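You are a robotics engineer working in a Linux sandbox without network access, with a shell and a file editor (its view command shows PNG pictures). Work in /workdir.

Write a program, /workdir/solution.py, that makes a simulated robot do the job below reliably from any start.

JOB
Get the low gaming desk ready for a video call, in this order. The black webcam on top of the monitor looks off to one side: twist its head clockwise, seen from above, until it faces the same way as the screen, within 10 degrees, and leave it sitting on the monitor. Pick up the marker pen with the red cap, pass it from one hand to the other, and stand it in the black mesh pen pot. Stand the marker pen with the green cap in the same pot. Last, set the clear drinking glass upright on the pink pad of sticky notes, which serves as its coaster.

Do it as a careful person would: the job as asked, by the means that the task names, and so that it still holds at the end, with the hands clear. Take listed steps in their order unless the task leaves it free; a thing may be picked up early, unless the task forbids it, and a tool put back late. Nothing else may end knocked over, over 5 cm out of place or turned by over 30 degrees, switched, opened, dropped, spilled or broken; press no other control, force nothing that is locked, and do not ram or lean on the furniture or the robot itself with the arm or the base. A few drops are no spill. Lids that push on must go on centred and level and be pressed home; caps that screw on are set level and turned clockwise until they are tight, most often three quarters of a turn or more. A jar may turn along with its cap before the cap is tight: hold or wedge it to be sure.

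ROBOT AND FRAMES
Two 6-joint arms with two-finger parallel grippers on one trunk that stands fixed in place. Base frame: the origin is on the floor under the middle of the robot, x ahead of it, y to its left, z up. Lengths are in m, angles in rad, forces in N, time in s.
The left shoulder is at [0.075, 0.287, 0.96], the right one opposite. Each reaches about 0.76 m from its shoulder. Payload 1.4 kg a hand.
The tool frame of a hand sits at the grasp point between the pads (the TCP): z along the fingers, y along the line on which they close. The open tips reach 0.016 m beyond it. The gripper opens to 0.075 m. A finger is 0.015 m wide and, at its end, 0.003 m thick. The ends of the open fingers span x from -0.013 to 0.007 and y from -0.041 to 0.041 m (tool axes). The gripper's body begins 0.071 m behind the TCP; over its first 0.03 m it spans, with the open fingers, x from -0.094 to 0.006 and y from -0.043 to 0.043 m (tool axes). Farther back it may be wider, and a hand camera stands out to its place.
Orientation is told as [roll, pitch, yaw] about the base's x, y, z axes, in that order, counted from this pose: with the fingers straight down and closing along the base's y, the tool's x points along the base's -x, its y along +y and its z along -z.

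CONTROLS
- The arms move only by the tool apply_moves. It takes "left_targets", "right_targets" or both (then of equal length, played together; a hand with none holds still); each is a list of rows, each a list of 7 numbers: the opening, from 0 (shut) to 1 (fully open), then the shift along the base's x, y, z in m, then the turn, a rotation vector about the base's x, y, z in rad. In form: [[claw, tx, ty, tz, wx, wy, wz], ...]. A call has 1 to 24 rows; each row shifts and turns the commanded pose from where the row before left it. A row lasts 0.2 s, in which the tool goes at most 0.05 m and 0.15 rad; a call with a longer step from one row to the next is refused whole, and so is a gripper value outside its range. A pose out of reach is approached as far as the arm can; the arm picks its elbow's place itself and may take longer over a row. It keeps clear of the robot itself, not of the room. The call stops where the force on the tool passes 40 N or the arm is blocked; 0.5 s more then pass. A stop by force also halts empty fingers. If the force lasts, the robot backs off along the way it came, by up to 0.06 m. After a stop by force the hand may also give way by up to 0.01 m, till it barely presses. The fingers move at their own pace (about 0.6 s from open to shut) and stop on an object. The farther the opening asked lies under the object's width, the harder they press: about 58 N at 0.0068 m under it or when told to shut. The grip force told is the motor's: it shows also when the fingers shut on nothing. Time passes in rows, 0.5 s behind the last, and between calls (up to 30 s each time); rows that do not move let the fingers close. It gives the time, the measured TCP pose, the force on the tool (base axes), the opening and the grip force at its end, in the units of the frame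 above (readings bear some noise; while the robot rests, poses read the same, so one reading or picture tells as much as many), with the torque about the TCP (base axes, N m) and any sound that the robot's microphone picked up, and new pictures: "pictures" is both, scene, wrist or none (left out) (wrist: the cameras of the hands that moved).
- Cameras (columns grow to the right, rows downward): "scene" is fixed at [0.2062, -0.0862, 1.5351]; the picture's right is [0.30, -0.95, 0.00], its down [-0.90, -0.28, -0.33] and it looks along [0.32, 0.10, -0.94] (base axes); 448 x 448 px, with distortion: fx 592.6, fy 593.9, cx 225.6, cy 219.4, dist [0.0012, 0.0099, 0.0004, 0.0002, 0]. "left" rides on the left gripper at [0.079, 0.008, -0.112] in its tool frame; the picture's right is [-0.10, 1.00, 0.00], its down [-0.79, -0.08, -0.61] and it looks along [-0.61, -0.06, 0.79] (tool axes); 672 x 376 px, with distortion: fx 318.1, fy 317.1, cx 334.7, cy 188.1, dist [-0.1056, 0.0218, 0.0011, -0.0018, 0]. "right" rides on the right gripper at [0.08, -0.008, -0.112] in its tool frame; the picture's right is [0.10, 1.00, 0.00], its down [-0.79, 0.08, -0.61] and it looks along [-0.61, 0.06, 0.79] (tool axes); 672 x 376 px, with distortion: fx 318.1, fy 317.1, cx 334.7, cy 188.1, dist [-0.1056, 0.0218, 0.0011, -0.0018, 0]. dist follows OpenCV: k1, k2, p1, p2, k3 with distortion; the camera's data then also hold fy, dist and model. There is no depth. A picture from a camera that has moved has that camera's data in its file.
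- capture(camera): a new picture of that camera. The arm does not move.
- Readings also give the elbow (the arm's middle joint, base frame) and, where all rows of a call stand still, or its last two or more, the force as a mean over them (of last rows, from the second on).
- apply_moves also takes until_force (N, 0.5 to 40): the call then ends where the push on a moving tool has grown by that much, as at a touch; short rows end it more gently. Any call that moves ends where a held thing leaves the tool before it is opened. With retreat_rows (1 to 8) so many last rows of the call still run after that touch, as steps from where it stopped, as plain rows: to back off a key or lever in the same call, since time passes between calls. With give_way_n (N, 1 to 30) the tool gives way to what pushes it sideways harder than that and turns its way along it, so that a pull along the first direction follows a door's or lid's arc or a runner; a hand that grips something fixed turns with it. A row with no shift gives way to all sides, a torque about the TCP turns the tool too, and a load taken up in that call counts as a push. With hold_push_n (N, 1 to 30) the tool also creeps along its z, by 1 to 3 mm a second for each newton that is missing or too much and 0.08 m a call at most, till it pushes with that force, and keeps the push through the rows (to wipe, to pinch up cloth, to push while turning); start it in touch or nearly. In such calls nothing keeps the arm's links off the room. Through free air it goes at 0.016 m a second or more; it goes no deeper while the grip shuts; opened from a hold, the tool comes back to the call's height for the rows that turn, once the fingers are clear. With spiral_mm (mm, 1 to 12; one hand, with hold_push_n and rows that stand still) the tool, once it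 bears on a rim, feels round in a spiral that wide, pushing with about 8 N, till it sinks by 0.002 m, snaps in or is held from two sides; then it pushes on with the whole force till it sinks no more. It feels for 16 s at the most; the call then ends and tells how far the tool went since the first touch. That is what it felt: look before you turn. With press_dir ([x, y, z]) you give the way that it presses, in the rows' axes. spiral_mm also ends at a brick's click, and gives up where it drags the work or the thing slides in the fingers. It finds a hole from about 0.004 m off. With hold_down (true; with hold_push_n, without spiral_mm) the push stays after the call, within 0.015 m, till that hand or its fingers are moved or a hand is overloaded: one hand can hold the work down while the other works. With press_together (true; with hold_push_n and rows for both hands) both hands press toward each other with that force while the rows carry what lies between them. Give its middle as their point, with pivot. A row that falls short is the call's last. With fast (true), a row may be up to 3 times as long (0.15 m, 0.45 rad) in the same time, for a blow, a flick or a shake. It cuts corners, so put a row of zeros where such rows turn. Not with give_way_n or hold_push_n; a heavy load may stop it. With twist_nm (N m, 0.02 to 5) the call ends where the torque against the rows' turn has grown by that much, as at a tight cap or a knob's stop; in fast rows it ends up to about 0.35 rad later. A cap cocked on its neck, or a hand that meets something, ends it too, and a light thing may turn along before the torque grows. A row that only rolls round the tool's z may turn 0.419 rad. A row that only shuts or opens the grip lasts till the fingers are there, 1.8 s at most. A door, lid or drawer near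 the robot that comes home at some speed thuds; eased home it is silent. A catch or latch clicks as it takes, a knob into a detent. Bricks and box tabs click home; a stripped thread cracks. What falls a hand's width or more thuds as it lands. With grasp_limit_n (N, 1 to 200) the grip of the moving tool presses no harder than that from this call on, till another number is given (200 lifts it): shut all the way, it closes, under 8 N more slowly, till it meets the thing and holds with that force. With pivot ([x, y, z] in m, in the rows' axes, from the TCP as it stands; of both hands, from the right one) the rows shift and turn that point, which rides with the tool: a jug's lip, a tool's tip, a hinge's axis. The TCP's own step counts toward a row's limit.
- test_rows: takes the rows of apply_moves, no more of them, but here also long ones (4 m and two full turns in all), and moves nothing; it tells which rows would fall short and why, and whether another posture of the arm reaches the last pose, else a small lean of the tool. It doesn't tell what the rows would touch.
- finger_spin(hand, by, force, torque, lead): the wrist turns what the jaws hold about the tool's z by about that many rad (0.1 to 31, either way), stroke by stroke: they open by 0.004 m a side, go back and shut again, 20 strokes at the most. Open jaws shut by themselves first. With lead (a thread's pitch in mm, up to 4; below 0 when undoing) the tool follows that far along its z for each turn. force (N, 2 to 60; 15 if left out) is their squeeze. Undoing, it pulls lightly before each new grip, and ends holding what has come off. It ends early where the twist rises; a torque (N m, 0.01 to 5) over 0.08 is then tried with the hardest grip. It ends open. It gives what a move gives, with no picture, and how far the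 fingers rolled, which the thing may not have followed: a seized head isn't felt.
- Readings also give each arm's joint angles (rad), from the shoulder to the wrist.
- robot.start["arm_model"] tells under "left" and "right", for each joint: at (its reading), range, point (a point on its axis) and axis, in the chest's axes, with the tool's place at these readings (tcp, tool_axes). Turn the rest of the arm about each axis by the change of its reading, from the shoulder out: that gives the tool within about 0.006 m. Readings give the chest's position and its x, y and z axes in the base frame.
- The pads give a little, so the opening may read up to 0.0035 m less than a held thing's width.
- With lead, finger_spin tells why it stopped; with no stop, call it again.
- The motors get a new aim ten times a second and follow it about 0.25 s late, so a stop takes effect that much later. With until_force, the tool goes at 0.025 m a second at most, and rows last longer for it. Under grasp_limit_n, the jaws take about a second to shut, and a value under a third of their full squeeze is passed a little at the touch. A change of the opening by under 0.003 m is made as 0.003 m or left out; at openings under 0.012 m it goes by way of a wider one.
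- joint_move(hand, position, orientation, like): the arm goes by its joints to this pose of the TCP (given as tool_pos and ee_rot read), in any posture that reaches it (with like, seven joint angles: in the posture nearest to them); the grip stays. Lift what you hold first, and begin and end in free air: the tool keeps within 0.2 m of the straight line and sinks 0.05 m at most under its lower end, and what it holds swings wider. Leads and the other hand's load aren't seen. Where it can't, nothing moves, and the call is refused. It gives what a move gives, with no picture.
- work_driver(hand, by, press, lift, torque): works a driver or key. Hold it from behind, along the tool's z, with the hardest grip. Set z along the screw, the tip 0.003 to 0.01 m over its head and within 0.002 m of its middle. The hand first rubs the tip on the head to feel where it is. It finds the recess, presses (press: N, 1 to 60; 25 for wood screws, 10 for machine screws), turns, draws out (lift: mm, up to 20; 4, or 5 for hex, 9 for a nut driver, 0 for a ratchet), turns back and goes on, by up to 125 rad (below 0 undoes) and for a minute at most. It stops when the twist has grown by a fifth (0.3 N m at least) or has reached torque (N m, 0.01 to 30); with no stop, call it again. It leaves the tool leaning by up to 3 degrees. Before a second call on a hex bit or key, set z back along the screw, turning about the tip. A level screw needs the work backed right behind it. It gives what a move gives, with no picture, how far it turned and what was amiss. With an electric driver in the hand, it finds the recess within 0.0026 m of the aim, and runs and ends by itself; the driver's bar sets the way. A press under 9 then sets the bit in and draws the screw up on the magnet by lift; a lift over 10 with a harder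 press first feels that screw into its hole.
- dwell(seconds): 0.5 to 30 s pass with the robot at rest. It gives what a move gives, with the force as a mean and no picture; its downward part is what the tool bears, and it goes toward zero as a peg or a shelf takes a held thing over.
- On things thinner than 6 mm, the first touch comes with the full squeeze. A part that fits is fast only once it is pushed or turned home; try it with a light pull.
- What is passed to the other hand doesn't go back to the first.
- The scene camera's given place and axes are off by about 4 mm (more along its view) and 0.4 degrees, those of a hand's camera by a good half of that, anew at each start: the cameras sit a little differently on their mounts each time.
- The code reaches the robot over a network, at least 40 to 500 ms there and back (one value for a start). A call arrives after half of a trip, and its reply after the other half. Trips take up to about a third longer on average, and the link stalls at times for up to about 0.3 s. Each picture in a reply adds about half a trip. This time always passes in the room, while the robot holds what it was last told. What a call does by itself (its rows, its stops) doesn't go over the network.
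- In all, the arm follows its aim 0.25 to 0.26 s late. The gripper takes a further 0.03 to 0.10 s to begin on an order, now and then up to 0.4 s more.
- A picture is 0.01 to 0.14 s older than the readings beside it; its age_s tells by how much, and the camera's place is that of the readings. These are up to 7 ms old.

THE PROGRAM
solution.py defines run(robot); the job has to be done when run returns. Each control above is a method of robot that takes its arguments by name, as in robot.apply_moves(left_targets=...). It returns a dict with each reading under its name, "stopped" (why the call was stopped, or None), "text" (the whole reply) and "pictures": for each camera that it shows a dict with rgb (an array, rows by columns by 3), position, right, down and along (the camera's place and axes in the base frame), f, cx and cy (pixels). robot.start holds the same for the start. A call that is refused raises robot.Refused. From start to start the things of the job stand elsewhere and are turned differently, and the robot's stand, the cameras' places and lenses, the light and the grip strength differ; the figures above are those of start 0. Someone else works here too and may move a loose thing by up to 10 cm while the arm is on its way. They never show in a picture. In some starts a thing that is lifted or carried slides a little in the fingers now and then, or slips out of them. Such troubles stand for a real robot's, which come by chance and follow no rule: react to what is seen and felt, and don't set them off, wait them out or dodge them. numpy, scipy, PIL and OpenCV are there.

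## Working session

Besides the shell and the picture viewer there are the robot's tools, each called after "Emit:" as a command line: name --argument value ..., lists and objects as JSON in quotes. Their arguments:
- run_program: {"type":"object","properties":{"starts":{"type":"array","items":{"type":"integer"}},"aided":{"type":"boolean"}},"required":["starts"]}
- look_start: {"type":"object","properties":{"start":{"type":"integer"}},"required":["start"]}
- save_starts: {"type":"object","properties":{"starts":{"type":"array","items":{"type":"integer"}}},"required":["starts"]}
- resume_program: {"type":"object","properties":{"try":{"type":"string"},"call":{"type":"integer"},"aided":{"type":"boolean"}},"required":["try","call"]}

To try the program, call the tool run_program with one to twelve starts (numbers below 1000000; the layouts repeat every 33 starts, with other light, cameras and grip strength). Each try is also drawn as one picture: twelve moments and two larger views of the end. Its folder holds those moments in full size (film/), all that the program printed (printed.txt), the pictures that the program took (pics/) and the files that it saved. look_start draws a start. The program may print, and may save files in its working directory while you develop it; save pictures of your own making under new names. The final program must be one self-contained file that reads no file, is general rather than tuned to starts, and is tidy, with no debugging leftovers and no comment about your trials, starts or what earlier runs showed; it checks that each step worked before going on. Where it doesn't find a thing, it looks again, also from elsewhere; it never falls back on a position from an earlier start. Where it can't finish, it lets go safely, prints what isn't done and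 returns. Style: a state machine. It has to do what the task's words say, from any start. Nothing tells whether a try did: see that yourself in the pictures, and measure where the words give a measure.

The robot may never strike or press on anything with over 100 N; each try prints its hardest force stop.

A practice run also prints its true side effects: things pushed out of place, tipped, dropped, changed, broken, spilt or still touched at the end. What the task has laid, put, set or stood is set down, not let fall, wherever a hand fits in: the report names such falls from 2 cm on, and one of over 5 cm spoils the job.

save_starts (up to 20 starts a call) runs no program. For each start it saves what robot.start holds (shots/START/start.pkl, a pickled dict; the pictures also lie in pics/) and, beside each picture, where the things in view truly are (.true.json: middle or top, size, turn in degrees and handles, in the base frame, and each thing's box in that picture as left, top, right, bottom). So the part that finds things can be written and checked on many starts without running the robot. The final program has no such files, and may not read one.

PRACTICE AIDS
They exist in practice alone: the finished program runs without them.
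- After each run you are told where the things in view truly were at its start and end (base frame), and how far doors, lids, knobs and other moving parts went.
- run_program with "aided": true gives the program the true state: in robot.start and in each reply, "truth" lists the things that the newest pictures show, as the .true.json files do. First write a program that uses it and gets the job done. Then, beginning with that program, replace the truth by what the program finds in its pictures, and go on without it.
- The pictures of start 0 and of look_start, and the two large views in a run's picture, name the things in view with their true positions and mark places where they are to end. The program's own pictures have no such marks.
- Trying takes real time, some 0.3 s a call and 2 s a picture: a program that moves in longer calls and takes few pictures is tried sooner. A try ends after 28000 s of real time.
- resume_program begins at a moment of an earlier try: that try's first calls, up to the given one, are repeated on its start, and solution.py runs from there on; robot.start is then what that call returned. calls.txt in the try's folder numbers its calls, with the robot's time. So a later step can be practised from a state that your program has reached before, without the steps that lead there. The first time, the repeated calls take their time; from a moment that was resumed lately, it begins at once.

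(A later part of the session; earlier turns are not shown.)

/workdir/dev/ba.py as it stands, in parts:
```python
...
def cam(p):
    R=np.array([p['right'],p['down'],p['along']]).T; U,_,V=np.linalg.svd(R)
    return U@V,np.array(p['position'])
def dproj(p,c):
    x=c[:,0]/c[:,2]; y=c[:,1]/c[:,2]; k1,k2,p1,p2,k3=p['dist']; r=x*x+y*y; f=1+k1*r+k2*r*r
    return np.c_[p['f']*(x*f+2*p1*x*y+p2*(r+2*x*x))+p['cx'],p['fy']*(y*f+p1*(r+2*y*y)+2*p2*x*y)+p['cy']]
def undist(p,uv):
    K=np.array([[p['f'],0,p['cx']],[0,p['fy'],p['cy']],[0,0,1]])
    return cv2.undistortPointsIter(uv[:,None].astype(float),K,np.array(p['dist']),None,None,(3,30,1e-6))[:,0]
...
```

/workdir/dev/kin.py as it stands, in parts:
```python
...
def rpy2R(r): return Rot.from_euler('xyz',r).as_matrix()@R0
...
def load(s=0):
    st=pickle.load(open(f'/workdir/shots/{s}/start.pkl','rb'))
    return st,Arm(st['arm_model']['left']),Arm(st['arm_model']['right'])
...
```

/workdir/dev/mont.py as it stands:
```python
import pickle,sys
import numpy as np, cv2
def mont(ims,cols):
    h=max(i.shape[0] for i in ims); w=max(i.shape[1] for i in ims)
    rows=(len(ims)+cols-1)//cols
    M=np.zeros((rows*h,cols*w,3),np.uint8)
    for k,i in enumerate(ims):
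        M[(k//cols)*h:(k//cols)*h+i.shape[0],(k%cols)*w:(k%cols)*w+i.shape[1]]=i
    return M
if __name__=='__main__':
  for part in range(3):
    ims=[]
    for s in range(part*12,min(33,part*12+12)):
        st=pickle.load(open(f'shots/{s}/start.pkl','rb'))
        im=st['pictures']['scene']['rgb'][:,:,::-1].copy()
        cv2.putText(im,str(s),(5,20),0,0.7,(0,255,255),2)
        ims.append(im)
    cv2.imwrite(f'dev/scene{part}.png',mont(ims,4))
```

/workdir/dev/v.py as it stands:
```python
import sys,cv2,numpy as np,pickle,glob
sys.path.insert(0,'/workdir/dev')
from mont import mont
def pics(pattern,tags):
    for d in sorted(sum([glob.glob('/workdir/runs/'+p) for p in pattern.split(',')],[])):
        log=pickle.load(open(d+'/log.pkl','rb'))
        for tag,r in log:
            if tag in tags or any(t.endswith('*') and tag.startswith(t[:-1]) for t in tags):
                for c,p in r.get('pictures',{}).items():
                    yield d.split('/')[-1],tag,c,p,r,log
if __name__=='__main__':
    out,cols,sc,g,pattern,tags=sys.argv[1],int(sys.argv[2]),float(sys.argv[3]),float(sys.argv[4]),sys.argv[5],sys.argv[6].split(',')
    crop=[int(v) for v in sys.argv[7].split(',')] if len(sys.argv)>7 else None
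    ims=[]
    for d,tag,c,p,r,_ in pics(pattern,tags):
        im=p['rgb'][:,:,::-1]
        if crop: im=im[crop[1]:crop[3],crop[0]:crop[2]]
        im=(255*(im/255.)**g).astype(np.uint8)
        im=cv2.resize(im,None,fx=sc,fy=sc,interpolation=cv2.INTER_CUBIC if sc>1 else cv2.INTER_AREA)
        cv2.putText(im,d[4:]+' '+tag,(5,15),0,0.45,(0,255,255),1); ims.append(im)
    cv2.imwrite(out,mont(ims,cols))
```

View /workdir/dev/a.png

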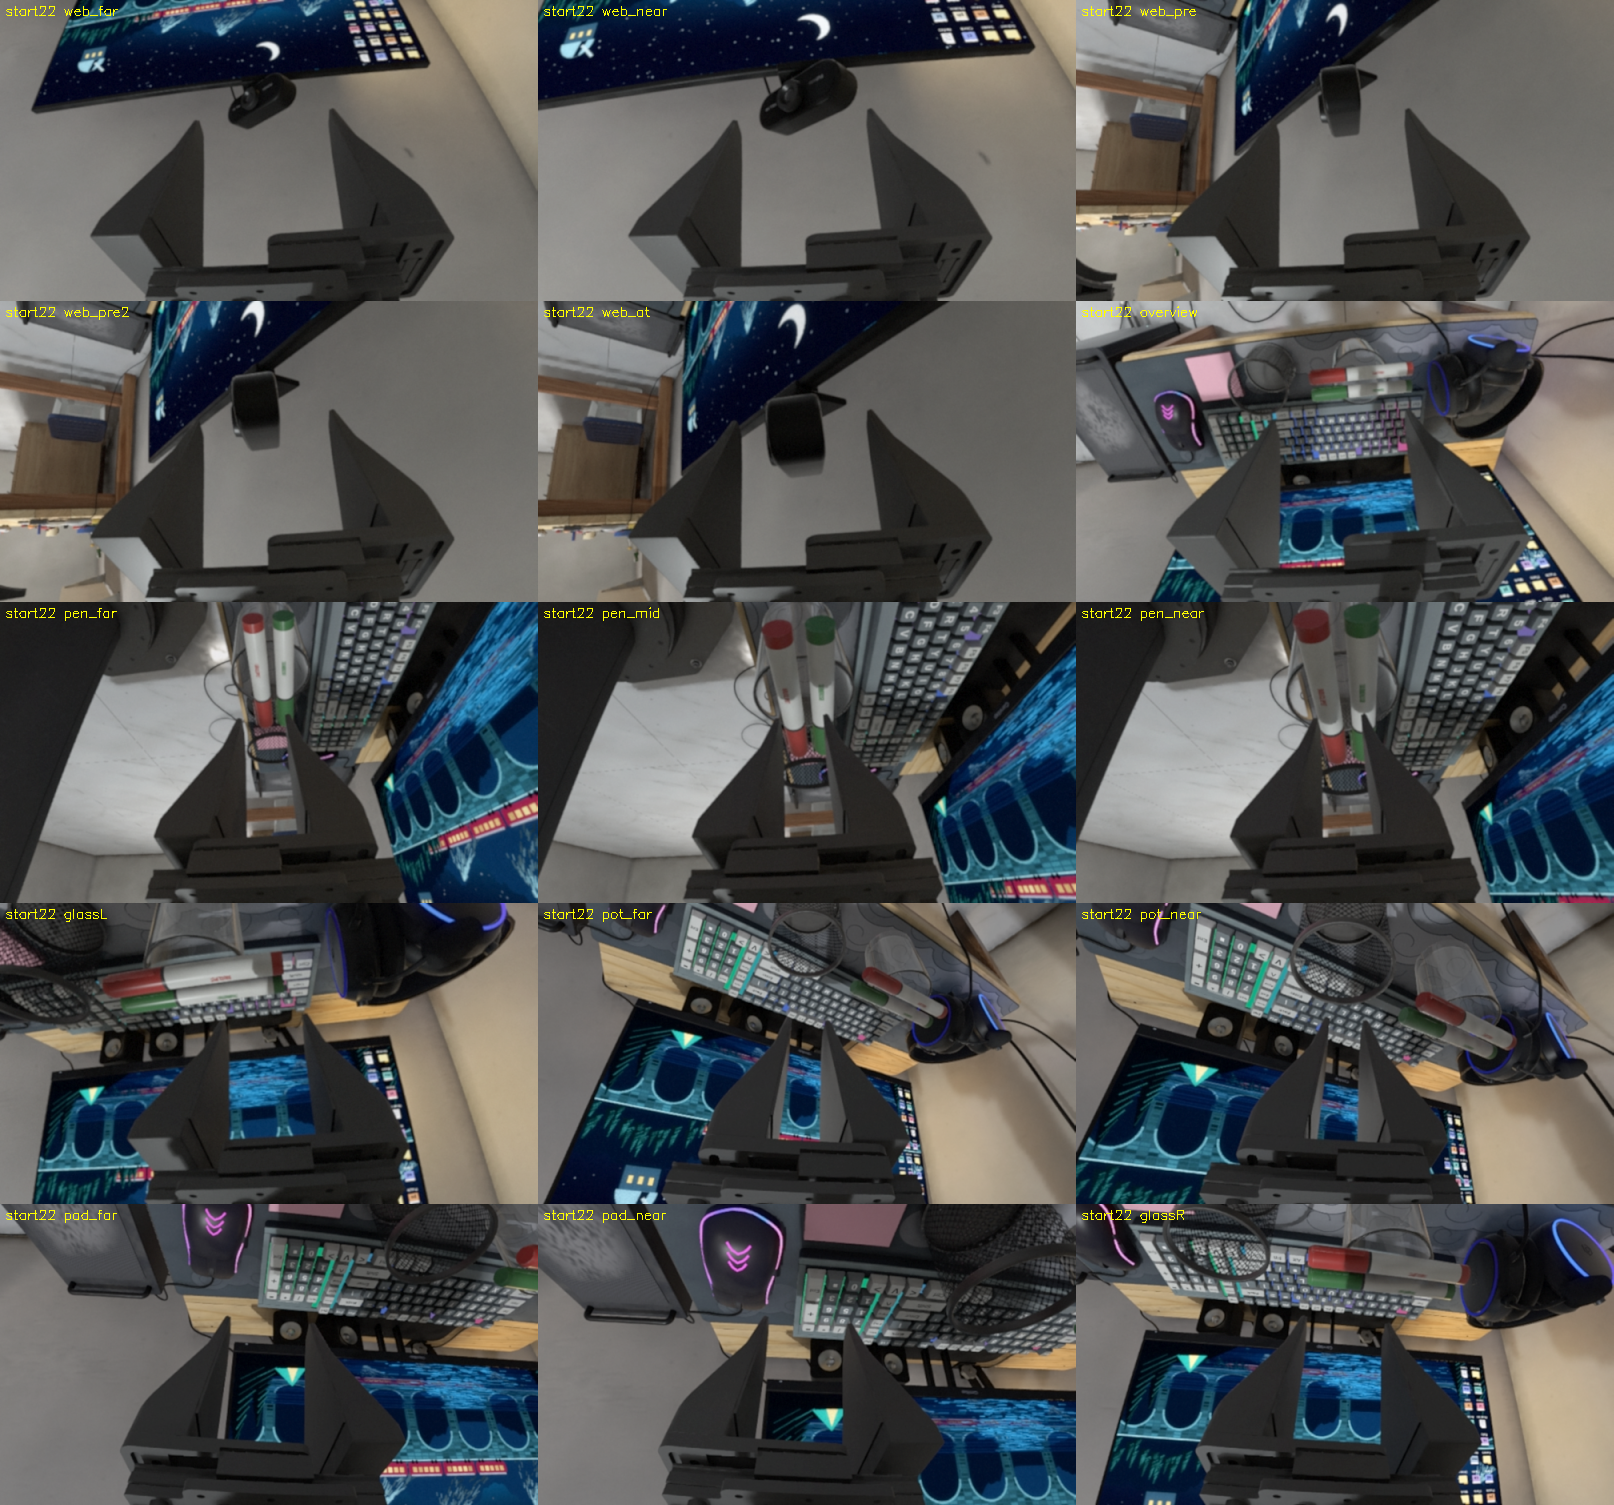

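View /workdir/start0/pics/000_scene.png

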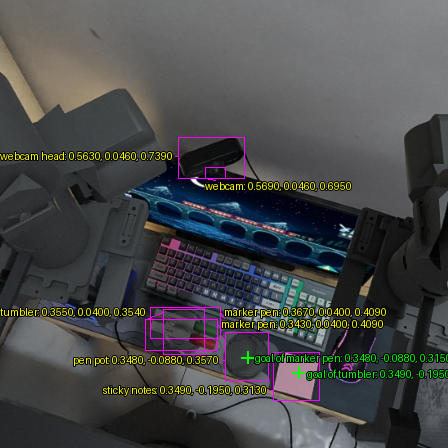

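```bash
cd /workdir; python3 dev/v.py dev/a.png 4 1.5 0.8 '005_start2,005_start5,005_start22,005_start27' web_far,calR 200,100,470,260; python3 dev/v.py dev/b.png 2 1.2 0.7 '005_start22' web_far,calR,pen_far,pot_near; python3 - <<'E'
import json,glob,collections
c=collections.Counter()
for s in range(33):
    th={}
    for f in glob.glob(f'/workdir/shots/{s}/pics/*.true.json'):
        for t in json.load(open(f))['things']: th[t['name']]=t
    g=th.get('tumbler'); w=th.get('webcam head')
    k=tuple(g['centre'][:2]) if g else (round(w['centre'][0]-0.208,3),round(w['centre'][1]-0.006,3))
    c[k]+=1; print(s,k,end='; ')
print(c)
E
```

```text
0 (0.355, 0.04); 1 (0.305, 0.04); 2 (0.405, 0.09); 3 (0.355, 0.04); 4 (0.305, -0.01); 5 (0.355, 0.09); 6 (0.405, 0.09); 7 (0.305, 0.09); 8 (0.305, -0.01); 9 (0.305, 0.09); 10 (0.355, 0.09); 11 (0.355, 0.04); 12 (0.305, 0.04); 13 (0.305, -0.01); 14 (0.305, 0.09); 15 (0.355, 0.09); 16 (0.355, 0.04); 17 (0.305, 0.04); 18 (0.355, 0.09); 19 (0.355, 0.04); 20 (0.305, 0.04); 21 (0.355, 0.09); 22 (0.355, 0.04); 23 (0.305, 0.04); 24 (0.355, 0.09); 25 (0.355, 0.04); 26 (0.305, 0.04); 27 (0.355, 0.04); 28 (0.305, 0.04); 29 (0.355, 0.04); 30 (0.305, 0.04); 31 (0.355, 0.04); 32 (0.305, 0.04); Counter({(0.355, 0.04): 10, (0.305, 0.04): 9, (0.355, 0.09): 6, (0.305, -0.01): 3, (0.305, 0.09): 3, (0.405, 0.09): 2})
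```

View /workdir/dev/a.png

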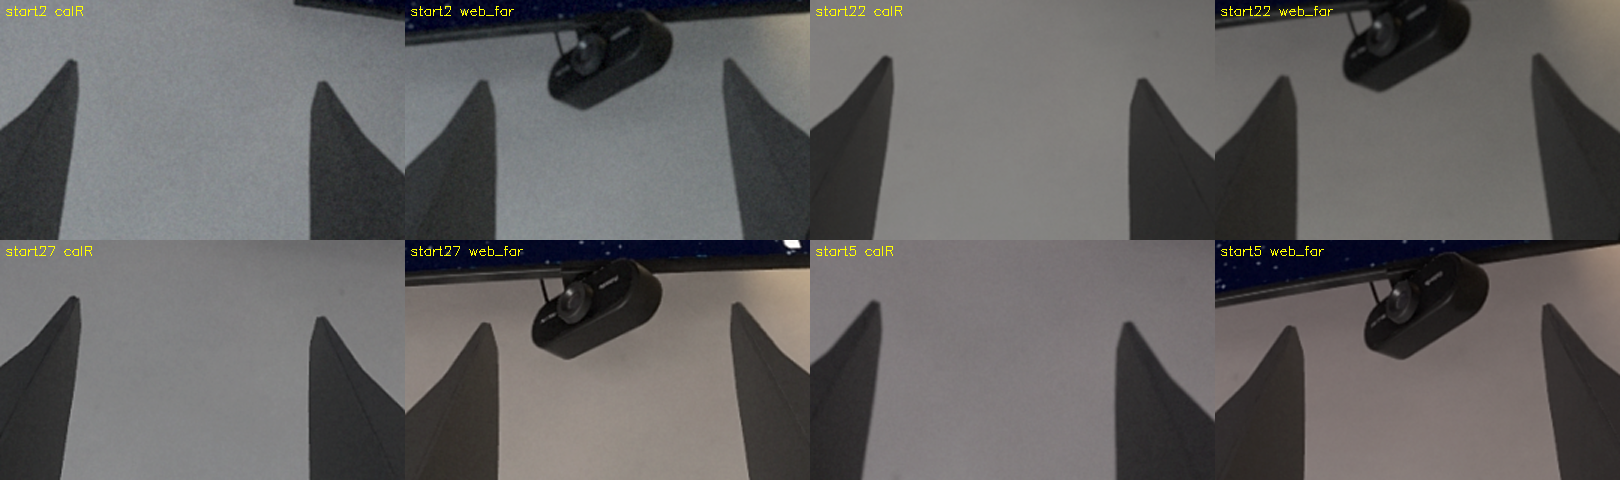

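View /workdir/dev/b.png

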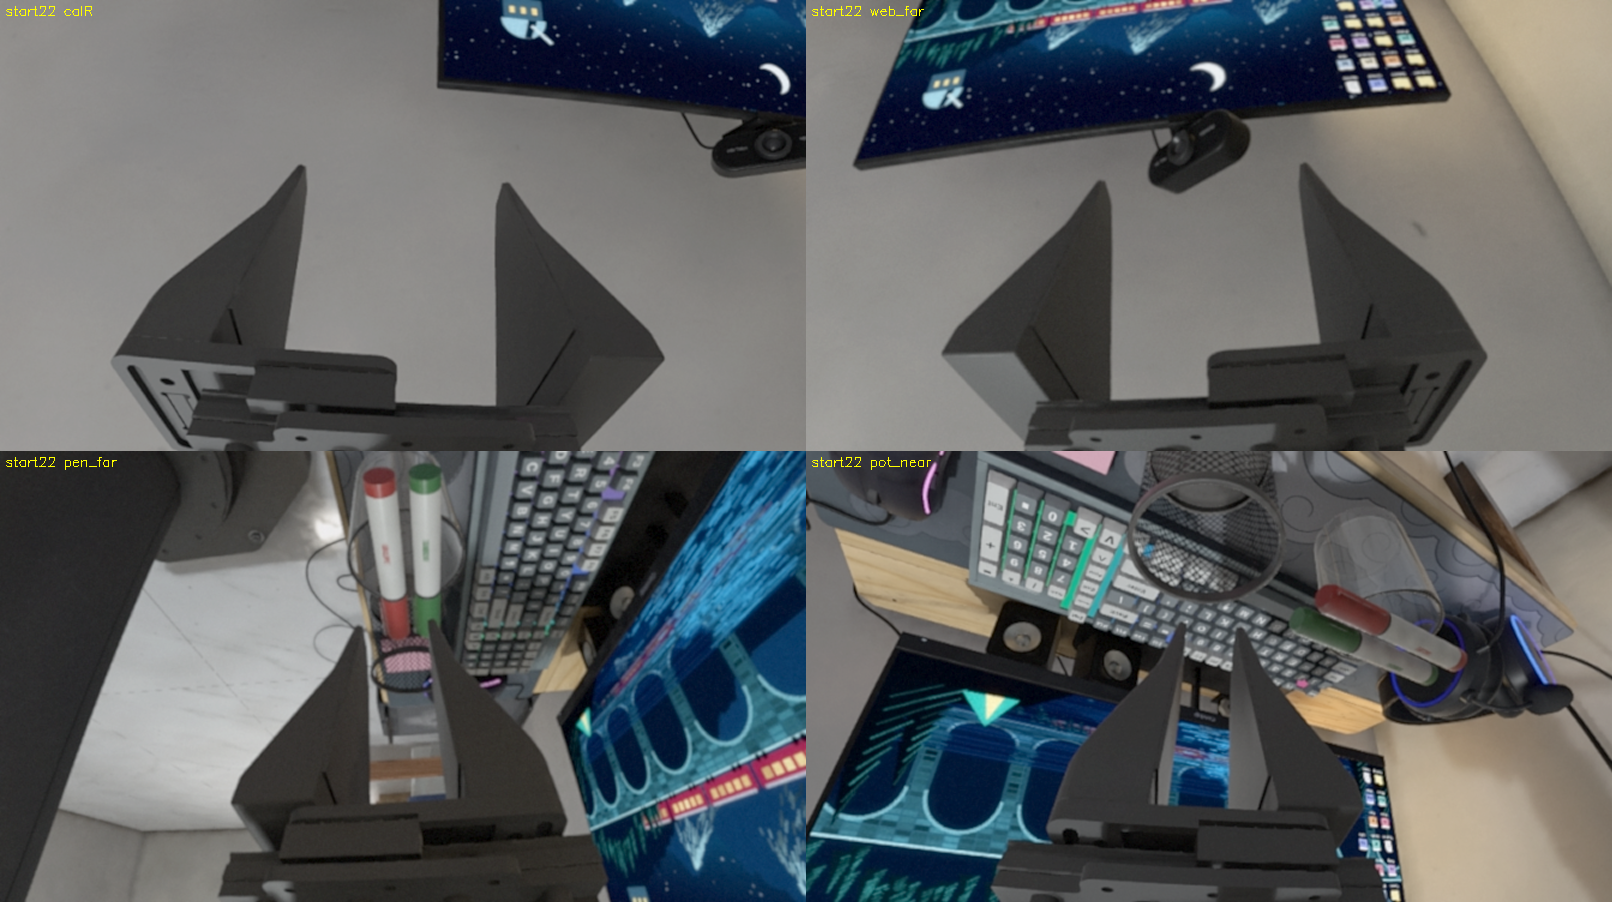

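```bash
cd /workdir/dev; cat > fing.py <<'E'
import cv2,numpy as np,pickle
from v import pics
from ba import cam,undist,dproj
from kin import *
np.set_printoptions(precision=1,suppress=True,linewidth=170)
for d,tag,c,p,r,log in pics('005_*',['web_far','calR']):
    R,t=cam(p); Rt=rpy2R(r[c+'_ee_rot']); tcp=np.array(r[c+'_tool_pos'])
    Rc=Rt.T@R; tc=Rt.T@(t-tcp); w=r[c+'_width']
    g=cv2.GaussianBlur(cv2.cvtColor(p['rgb'],cv2.COLOR_RGB2GRAY).astype(np.float32),(0,0),0.7)
    out=[]
    for sgn in(-1,1):
        u=dproj(p,(np.array([[0.003,sgn*(w/2+0.0015),0.016]])-tc)@Rc)[0]
        x0,y0=int(u[0])-22,int(u[1])-15
        roi=cv2.resize(g[y0:y0+150,x0:x0+44],None,fx=4,fy=4,interpolation=cv2.INTER_CUBIC)
        th=(np.percentile(roi[:240],90)+np.percentile(roi[:240],5))/2
        n,lab,st,_=cv2.connectedComponentsWithStats((roi<th).astype(np.uint8)); m=lab==1+np.argmax(st[1:,4])
        ys,xs=np.nonzero(m); top=ys.min(); ap=np.array([xs[ys<top+4].mean(),top])
        f=lambda a:(np.array(a)+0.5)/4-0.5+[x0,y0]
        pts=[f(ap)]+[f([xs[ys==top+k*4].max()+.5 if sgn<0 else xs[ys==top+k*4].min()-.5,top+k*4]) for k in(8,16,30,60)]+[f([xs[ys==top+k*4].min()-.5 if sgn<0 else xs[ys==top+k*4].max()+.5,top+k*4]) for k in(8,16)]
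        ray=np.c_[undist(p,np.array(pts)),np.ones(len(pts))]@Rc.T
        X=tc+ray*((0.016-tc[2])/ray[:,2:3])
        out.append(X*1000)
    print(d[4:],c,tc*1000,'apex',out[0][0][:2],out[1][0][:2],'inner',out[0][1:5,1],out[1][1:5,1],'x',out[0][1:5,0],'outer',out[0][5:,1],out[1][5:,1])
E
python3 fing.py; cat ba3.py | head -60; cat lag.py
```

```text
start13 right [  79.2   -7.1 -112.1] apex [  4.9 -34.5] [ 4.8 42.6] inner [-32.9 -32.9 -33.6 -36.2] [41.2 41.3 42.9 47.9] x [  0.7  -3.7 -11.9 -31.5] outer [-38.5 -41.8] [47.9 51.4]
start13 left [  79.6    7.2 -111.6] apex [  6.1 -39. ] [ 5.9 39.9] inner [-37.3 -37.5 -39.  -43.5] [38.  38.1 38.9 41.9] x [  1.4  -3.3 -11.7 -31.8] outer [-44.1 -47.9] [44.  47.7]
start2 right [  79.1   -8.1 -112. ] apex [  4.8 -41.4] [ 4.6 37.4] inner [-39.4 -39.6 -40.4 -43.5] [35.9 36.  37.5 42. ] x [  0.7  -3.7 -11.9 -31.5] outer [-45.4 -49.2] [42.4 46.4]
start2 left [  80.     8.2 -111.6] apex [  6.5 -38.5] [ 6.7 38. ] inner [-37.2 -37.2 -38.7 -43.4] [36.4 36.3 37.3 40.2] x [  1.8  -2.8 -11.3 -31.3] outer [-43.5 -47.5] [42.1 45.4]
start20 right [  79.3   -8.7 -112.2] apex [  3.7 -38.8] [ 3.6 42.8] inner [-36.8 -36.8 -37.6 -40.4] [41.1 41.1 42.8 47.9] x [ -0.5  -5.  -13.2 -33. ] outer [-42.9 -46.2] [48.  52.2]
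start20 left [  79.6    8.4 -111.6] apex [  5.3 -39.6] [ 5.4 40.2] inner [-38.  -38.  -39.5 -44.2] [38.4 38.4 39.3 42.3] x [  0.6  -4.1 -12.6 -32.8] outer [-44.6 -48.8] [44.6 48.2]
start22 right [  79.3   -7.5 -112.1] apex [  6.5 -39. ] [ 6.3 40.9] inner [-37.2 -37.2 -38.  -40.9] [39.5 39.5 41.  45.6] x [  2.4  -2.  -10.1 -29.4] outer [-43.3 -46.8] [46.3 50.3]
start22 left [  79.8    7.2 -111.6] apex [  8.2 -41.6] [ 8.1 37.2] inner [-40.  -40.1 -41.7 -46.7] [35.4 35.3 36.  38.9] x [  3.6  -1.   -9.4 -29.1] outer [-46.9 -51.2] [41.2 44.7]
start27 right [  79.9   -7.9 -112.5] apex [  6.6 -40.6] [ 6.9 36.8] inner [-38.7 -38.7 -39.6 -42.7] [35.4 35.2 36.8 41.3] x [  2.6  -1.8 -10.  -29.4] outer [-44.9 -48.5] [41.7 45.7]
start27 left [  79.3    7.8 -111.3] apex [  5.  -38.3] [ 4.6 40.4] inner [-36.6 -36.6 -38.2 -43. ] [38.5 38.5 39.4 42.3] x [  0.3  -4.4 -12.9 -33. ] outer [-43.2 -47.2] [44.6 48.1]
start4 right [  79.1   -7.8 -112.1] apex [  6.4 -40.2] [ 6.5 38.5] inner [-38.4 -38.4 -39.3 -42.2] [37.1 37.1 38.6 43.2] x [  2.3  -2.1 -10.2 -29.4] outer [-44.5 -48.1] [43.6 47.7]
start4 left [  79.8    7.4 -111.8] apex [  7.  -39.2] [ 7.  40.7] inner [-37.5 -37.5 -39.  -43.5] [38.7 38.8 39.7 42.9] x [  2.3  -2.3 -10.7 -30.6] outer [-44.2 -48.2] [45.1 48.7]
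start5 right [  79.8   -7.8 -112.3] apex [  4.9 -43.4] [ 5.2 36.3] inner [-41.6 -41.6 -42.6 -45.9] [34.8 34.9 36.2 40.7] x [  0.7  -3.7 -12.  -31.7] outer [-48.  -50.7] [41.  45.1]
start5 left [  79.4    8.1 -111.3] apex [  4.6 -39.9] [ 4.5 40.9] inner [-38.1 -38.2 -39.7 -44.6] [39. 39. 40. 43.] x [ -0.2  -4.9 -13.4 -33.7] outer [-45.  -48.9] [45.3 48.8]
start8 right [  79.3   -8.1 -112.3] apex [  8.6 -40.4] [ 8.5 36.5] inner [-38.5 -38.6 -39.4 -42.3] [35.  35.  36.5 40.8] x [  4.6   0.3  -7.6 -26.6] outer [-44.6 -48.2] [41.4 45.4]
start8 left [  79.9    8.1 -111.8] apex [  4.4 -38.4] [ 4.3 39.2] inner [-36.9 -36.9 -38.6 -43.2] [37.7 37.5 38.4 41.5] x [ -0.3  -5.1 -13.7 -34.1] outer [-43.4 -47.4] [43.5 47.1]
from kin import *
np.set_printoptions(precision=1,suppress=True,linewidth=170)
V=pickle.load(open('ba.pkl','rb')); S,x=pickle.load(open('baS.pkl','rb'))
S=S*(1.5/0.4)**2
keys=sorted(set((v['run'],v['h']) for v in V)); N=len(V)
def grav(P,A,p):
    cs=[(P[1]+P[2])/2,(P[2]+P[3])/2,P[4],(P[5]+p)/2]; ms=[1.4,1.0,0.5,0.9]; first=[1,2,3,5]
    return np.array([sum(m*np.cross(c-P[i],[0,0,-9.81])@A[i] for c,m,f in zip(cs,ms,first) if i<=f) for i in range(6)])
for name,(st,sg,sgs) in {'dq only':(0.0025,1e-9,1e-9),'dq+tool t':(0.01,1e-9,1e-9),'dq+t+shared grav':(0.01,0.02,1e-9),'dq+t+own grav':(0.01,0.02,0.003)}.items():
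    K=18; M=np.zeros((N*6,len(keys)*K+6))
    for i,v in enumerate(V):
        k=keys.index((v['run'],v['h']))*K; p,R,P,A=Arm(v['arm']).fk(np.array(v['q']),True)
        J=np.r_[A.T,np.cross(A,p-P).T]; g=grav(P,A,p)
        M[6*i:6*i+6,k:k+6]=J; M[6*i+3:6*i+6,k+6:k+9]=R; M[6*i:6*i+3,k+9:k+12]=R; M[6*i:6*i+6,k+12:k+18]=J*g; M[6*i:6*i+6,-6:]=J*g
    sig=np.r_[np.tile([0.04]*6+[st]*3+[0.004]*3+[sgs]*6,len(keys)),[sg]*6]
    se=np.tile([0.003]*3+[0.001]*3,N)
    C=M@np.diag(sig**2)@M.T+np.diag(se**2); Ci=np.linalg.inv(C)
    xh=np.linalg.solve(S+Ci,S@x); th=sig**2*(M.T@Ci@xh); eps=(xh-M@th).reshape(N,6)
    ok=[v['n']>300 for v in V]
    print(name,'cost',((xh-x)@S@(xh-x)+xh@Ci@xh).round(),'eps deg',np.degrees(eps[ok,:3].std(0)).round(2).tolist(),'mm',eps[ok,3:].std(0)*1000,'grav',th[-6:]*1000)
    if name in('dq+t+shared grav',):
        T=th[:-6].reshape(-1,K)
        for k,t in zip(keys,T): print('  ',k,np.degrees(t[:6]),t[6:9]*1000)
        print('  sd',np.degrees(T[:,:6].std(0)),T[:,6:9].std(0)*1000)
import sys,glob
from kin import *
np.set_printoptions(precision=1,suppress=True,linewidth=170)
log=pickle.load(open('../runs/005_start4/log.pkl','rb'))
base=set(l.split(':')[0] for l in log[1][1]['text'].split('\n'))
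for tag,r in log[1:]:
    extra=[l for l in r['text'].split('\n') if l.split(':')[0] not in base and 'joints allow' not in l]
    if extra or r['stopped']: print(tag,r['stopped'],extra, [k for k in r if k not in log[1][1]])
for s in (22,):
    log=pickle.load(open(f'../runs/005_start{s}/log.pkl','rb'))
    st=log[0][1]; A={h:Arm(st['arm_model'][h]) for h in('left','right')}
    prev={h:np.array(st[h+'_joint angles']) for h in A}
    for tag,r in log[1:]:
        h,p,R=r['_cmd']; q=np.array(r[h+'_joint angles'])
        qm,_=A[h].ik(np.array(r[h+'_tool_pos']),rpy2R(r[h+'_ee_rot']),q)
        qc,e=A[h].ik(p,R,q)
        i=[0,1,3,4,5,6]
        print(tag.ljust(9),h[0],'lag',((qm-qc)[i]*1000),' move',np.round((q-prev[h])[i]*1000).astype(int)); prev[h]=q
```

```bash
cd /workdir/dev; python3 lag.py | cut -c1-200; python3 ba3.py
```

```text
mid None ["left hand out of reach, approached as far as the arm can: row 8 (row 8: the arm would meet the robot's body; short by 0.016 m and 0.052 rad)"] ['left hand out of reach, approached as far as
overview None ["left hand out of reach, approached as far as the arm can: row 1 (row 1: the arm would meet the robot's body; short by 0.023 m and 0.087 rad)"] ['left hand out of reach, approached as f
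glassL None ["left hand out of reach, approached as far as the arm can: row 7 (row 7: the arm would meet the robot's body; short by 0.003 m and 0.105 rad)", 'the left forearm leant on something, up to
awayL None ['the left forearm leant on something, up to 7 N'] ["left joints allow a turn about the tool's z of", 'the left forearm leant on something, up to 7 N']
midR None ["right hand out of reach, approached as far as the arm can: row 6 (row 6: the arm would meet the robot's body; short by 0.027 m and 0.052 rad)"] ['right hand out of reach, approached as far
pot_far None ["right hand out of reach, approached as far as the arm can: row 1 (row 1: the arm would meet the robot's body; short by 0.028 m and 0.035 rad)"] ['right hand out of reach, approached as 
parkR     r lag [  1.6   7.3  -1.4 -13.3   4.3   8.6]  move [-479 -313  318   -7    0 -470]
scene     l lag [ 0.7 11.8 -9.7  5.1  0.8  0.7]  move [-347 -136  482 -329    7 -344]
calR      r lag [ -5.5  -5.3 -12.4  12.5  -3.8  -5.3]  move [ 100   16  300 -924   -9   93]
parkR     r lag [ 4.9 -8.6 12.  -6.7 -7.4  4.9]  move [ -94   75 -108  646   -3  -94]
web_far   l lag [ -4.9 -16.2  17.7  -3.3 -12.2  -9.4]  move [ 459  454 -363 -459  244  407]
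web_near  l lag [ 6.3 -9.9 -1.7 15.3 -5.2  4.7]  move [ -60  249 -156 -184   23  -72]
web_pre   l lag [ 5.6 15.9 -2.1 -5.9  7.9  8.4]  move [-234 -115  316 -368 -594 -932]
web_pre2  l lag [ -4.6 -11.9   6.2   4.7  -2.5  -1.9]  move [ 20 110 -96 -31   6  14]
web_at    l lag [ -3.1 -13.6  12.2   1.4  -4.9  -1.9]  move [  22  122 -110  -18   10   20]
web_out   l lag [ 0.4 12.6 -8.5 -6.   4.2  3.7]  move [ -59 -286  232   70  -28  -49]
mid       l lag [-2.9 -9.8  0.1 -9.6 -8.7  0.1]  move [373 -94 329 199 360 609]
overview  l lag [ -4.4 -17.3  18.7 -12.    6.8  -1.8]  move [  96  651 -597  188  -77  619]
pen_far   l lag [ 1.8 -9.4  0.8  7.2  2.4  5.6]  move [ -251   176   352  -816  -312 -1773]
pen_mid   l lag [ -3.6 -15.   11.4  -7.   -7.1  -7.8]  move [  70  230 -262   -6    8   65]
pen_near  l lag [ -1.6 -15.   16.1 -12.6  -6.2  -5.8]  move [  37   65 -101   21    9   36]
step      l lag [  0.1 -11.    5.4  -5.5  -6.5  -2.6]  move [ -2   5 -17  14   0   0]
step      l lag [  3.3 -11.8   6.6  -7.1  -5.6   0.7]  move [-2  0 -7  7  0  0]
step      l lag [  3.7 -13.    6.3  -7.1  -5.8   3.4]  move [-2  0 -9  9  0 -1]
step      l lag [  5.3 -10.4   7.4 -11.3  -5.4   5. ]  move [ -1   6 -10   9   0  -2]
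step      l lag [ 4.6 -9.9 -0.7 -3.5 -5.5  4.3]  move [3 0 0 0 0 2]
step      l lag [ 2.3 -7.9 -4.8  4.7 -7.7 -1.7]  move [ 2  0  7 -5  0  0]
step      l lag [ 0.5 -6.1 -5.5  8.6 -6.4 -3.3]  move [ 0  0  8 -6  0  0]
step      l lag [-1.4 -5.3  0.8  4.7 -7.5 -4.3]  move [ 2  0 13 -7  0  3]
step      l lag [-2.1 -3.2 -5.2  7.3 -7.8 -4.4]  move [  1   0   5 -10   0   4]
step      l lag [-2.8 -1.6 -5.8  6.5 -8.  -5.2]  move [ 4  0  7 -9  2  1]
step      l lag [-3.1  9.4 -3.2  5.  -8.5 -5. ]  move [ 0  0 15 -2  0  0]
step      l lag [-3.5 16.  -1.2  1.2 -8.3 -5.1]  move [ 0 -6 13  0  0  0]
step      l lag [-2.1 16.3 -2.6  1.9 -8.  -3.7]  move [  1 -12  12  -1   0   2]
step      l lag [-1.7 15.2 -0.2  2.  -9.2 -3.8]  move [  0 -12  14  -4   0   0]
glassL    l lag [ -2.6  15.6  -4.1  -3.5 -10.5  -3.8]  move [ 156 -101  312 -319  710 1608]
awayL     l lag [ 3.3 10.5 13.3 -8.4  2.2  1.3]  move [-459 -880  405  686 -359 -735]
midR      r lag [-4.6 -7.7 -5.2 12.5 -5.1 -0.5]  move [ 446  464   94 -728    2  101]
pot_far   r lag [-3.8 -6.1 -4.5  7.8 -4.4 -5.4]  move [ 288  573  -80 -665   69  183]
pot_near  r lag [  1.6 -12.2   3.   -6.9   0.8   1.7]  move [ -10  286 -328   28   -1   -7]
pad_far   r lag [ 0.1  9.  -4.7  8.4 -8.7 -6.8]  move [-377  -30  216 -237   33   40]
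pad_near  r lag [-0.3 -9.4 -2.2  1.7 -4.3 -4.1]  move [   0  246 -269   -2    2    4]
up        r lag [ -9.   15.4  -8.1  -4.3 -10.9  -9.4]  move [ 234 -483  470   61   92  220]
glassR    r lag [ -6.6 -13.3   1.7  -0.9 -10.6  -7.7]  move [ 480  257 -573  339  196  361]
awayR     r lag [  7.2  10.9   1.4 -10.5   6.4   9.1]  move [-760 -910  770  335 -346 -602]
dq only cost 1495.0 eps deg [0.12, 0.18, 0.14] mm [1.4 1.6 1.2] grav [ 0.  0.  0.  0.  0. -0.]
dq+tool t cost 1370.0 eps deg [0.11, 0.18, 0.14] mm [1.4 1.6 1.2] grav [ 0.  0.  0.  0.  0. -0.]
dq+t+shared grav cost 1215.0 eps deg [0.1, 0.12, 0.13] mm [1.3 1.7 1.1] grav [ 0.   1.1  0.6  3.2 15.7 -4.2]
   ('start13', 'left') [-0.3 -0.5  0.1  0.7 -1.  -5.3] [-1.  -1.8  0.1]
   ('start13', 'right') [ 0.2  0.1 -0.3  4.1 -0.1 -2.3] [-12.9  -7.1   0. ]
   ('start2', 'left') [-0.7  0.1 -0.7  1.7 -1.2  0.4] [ 0.1  1.3 -6.3]
   ('start2', 'right') [ 0.5 -0.3  0.6 -1.5  0.6 -1.5] [ 2.7  2.3 -9. ]
   ('start20', 'left') [-0.4  1.2 -1.1  2.4 -0.   2.7] [-3.8  4.7 -3.7]
   ('start20', 'right') [ 0.1 -0.1  0.1  0.4 -0.1 -1.8] [-3.1 -1.9  0.7]
   ('start22', 'left') [ 0.7 -0.5  0.3  0.5  3.1  1.4] [-3.9  1.8 -2.8]
   ('start22', 'right') [ 0.1 -0.1  0.2 -0.8 -0.2  1.7] [ 0.1 -1.4 -5. ]
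   ('start27', 'left') [-1.   0.6 -0.6  2.2 -0.6  3.4] [-1.7  0.9 -4.7]
   ('start27', 'right') [-0.5  0.4 -0.4  1.9 -0.5  2.1] [-6.   0.  -5.1]
   ('start4', 'left') [-0.1 -3.3  3.6 -3.3 -0.9  0.2] [ 1.  -6.7  4.1]
   ('start4', 'right') [ 0.8 -0.1  0.2  0.9  2.1  3.1] [-5.2  0.2 -2.9]
   ('start5', 'left') [-0.5  0.2 -0.7  1.9 -0.7 -3.8] [-2.3  0.   1.4]
   ('start5', 'right') [ 0.9 -0.1  0.1 -3.   0.2 -3.7] [ 7.6  3.6 -8.2]
   ('start8', 'left') [-0.4  0.2 -0.8  2.2 -0.1  1.3] [ 0.4  1.2 -4.1]
   ('start8', 'right') [ 0.4 -0.3  0.3 -0.3  0.6  1.2] [-1.1  0.7 -7. ]
  sd [0.5 0.9 1.  1.9 1.1 2.6] [4.3 3.1 3.6]
dq+t+own grav cost 1111.0 eps deg [0.09, 0.12, 0.13] mm [1.1 1.7 0.9] grav [ 0.   1.3  0.6  3.1 14.9  1.6]
```

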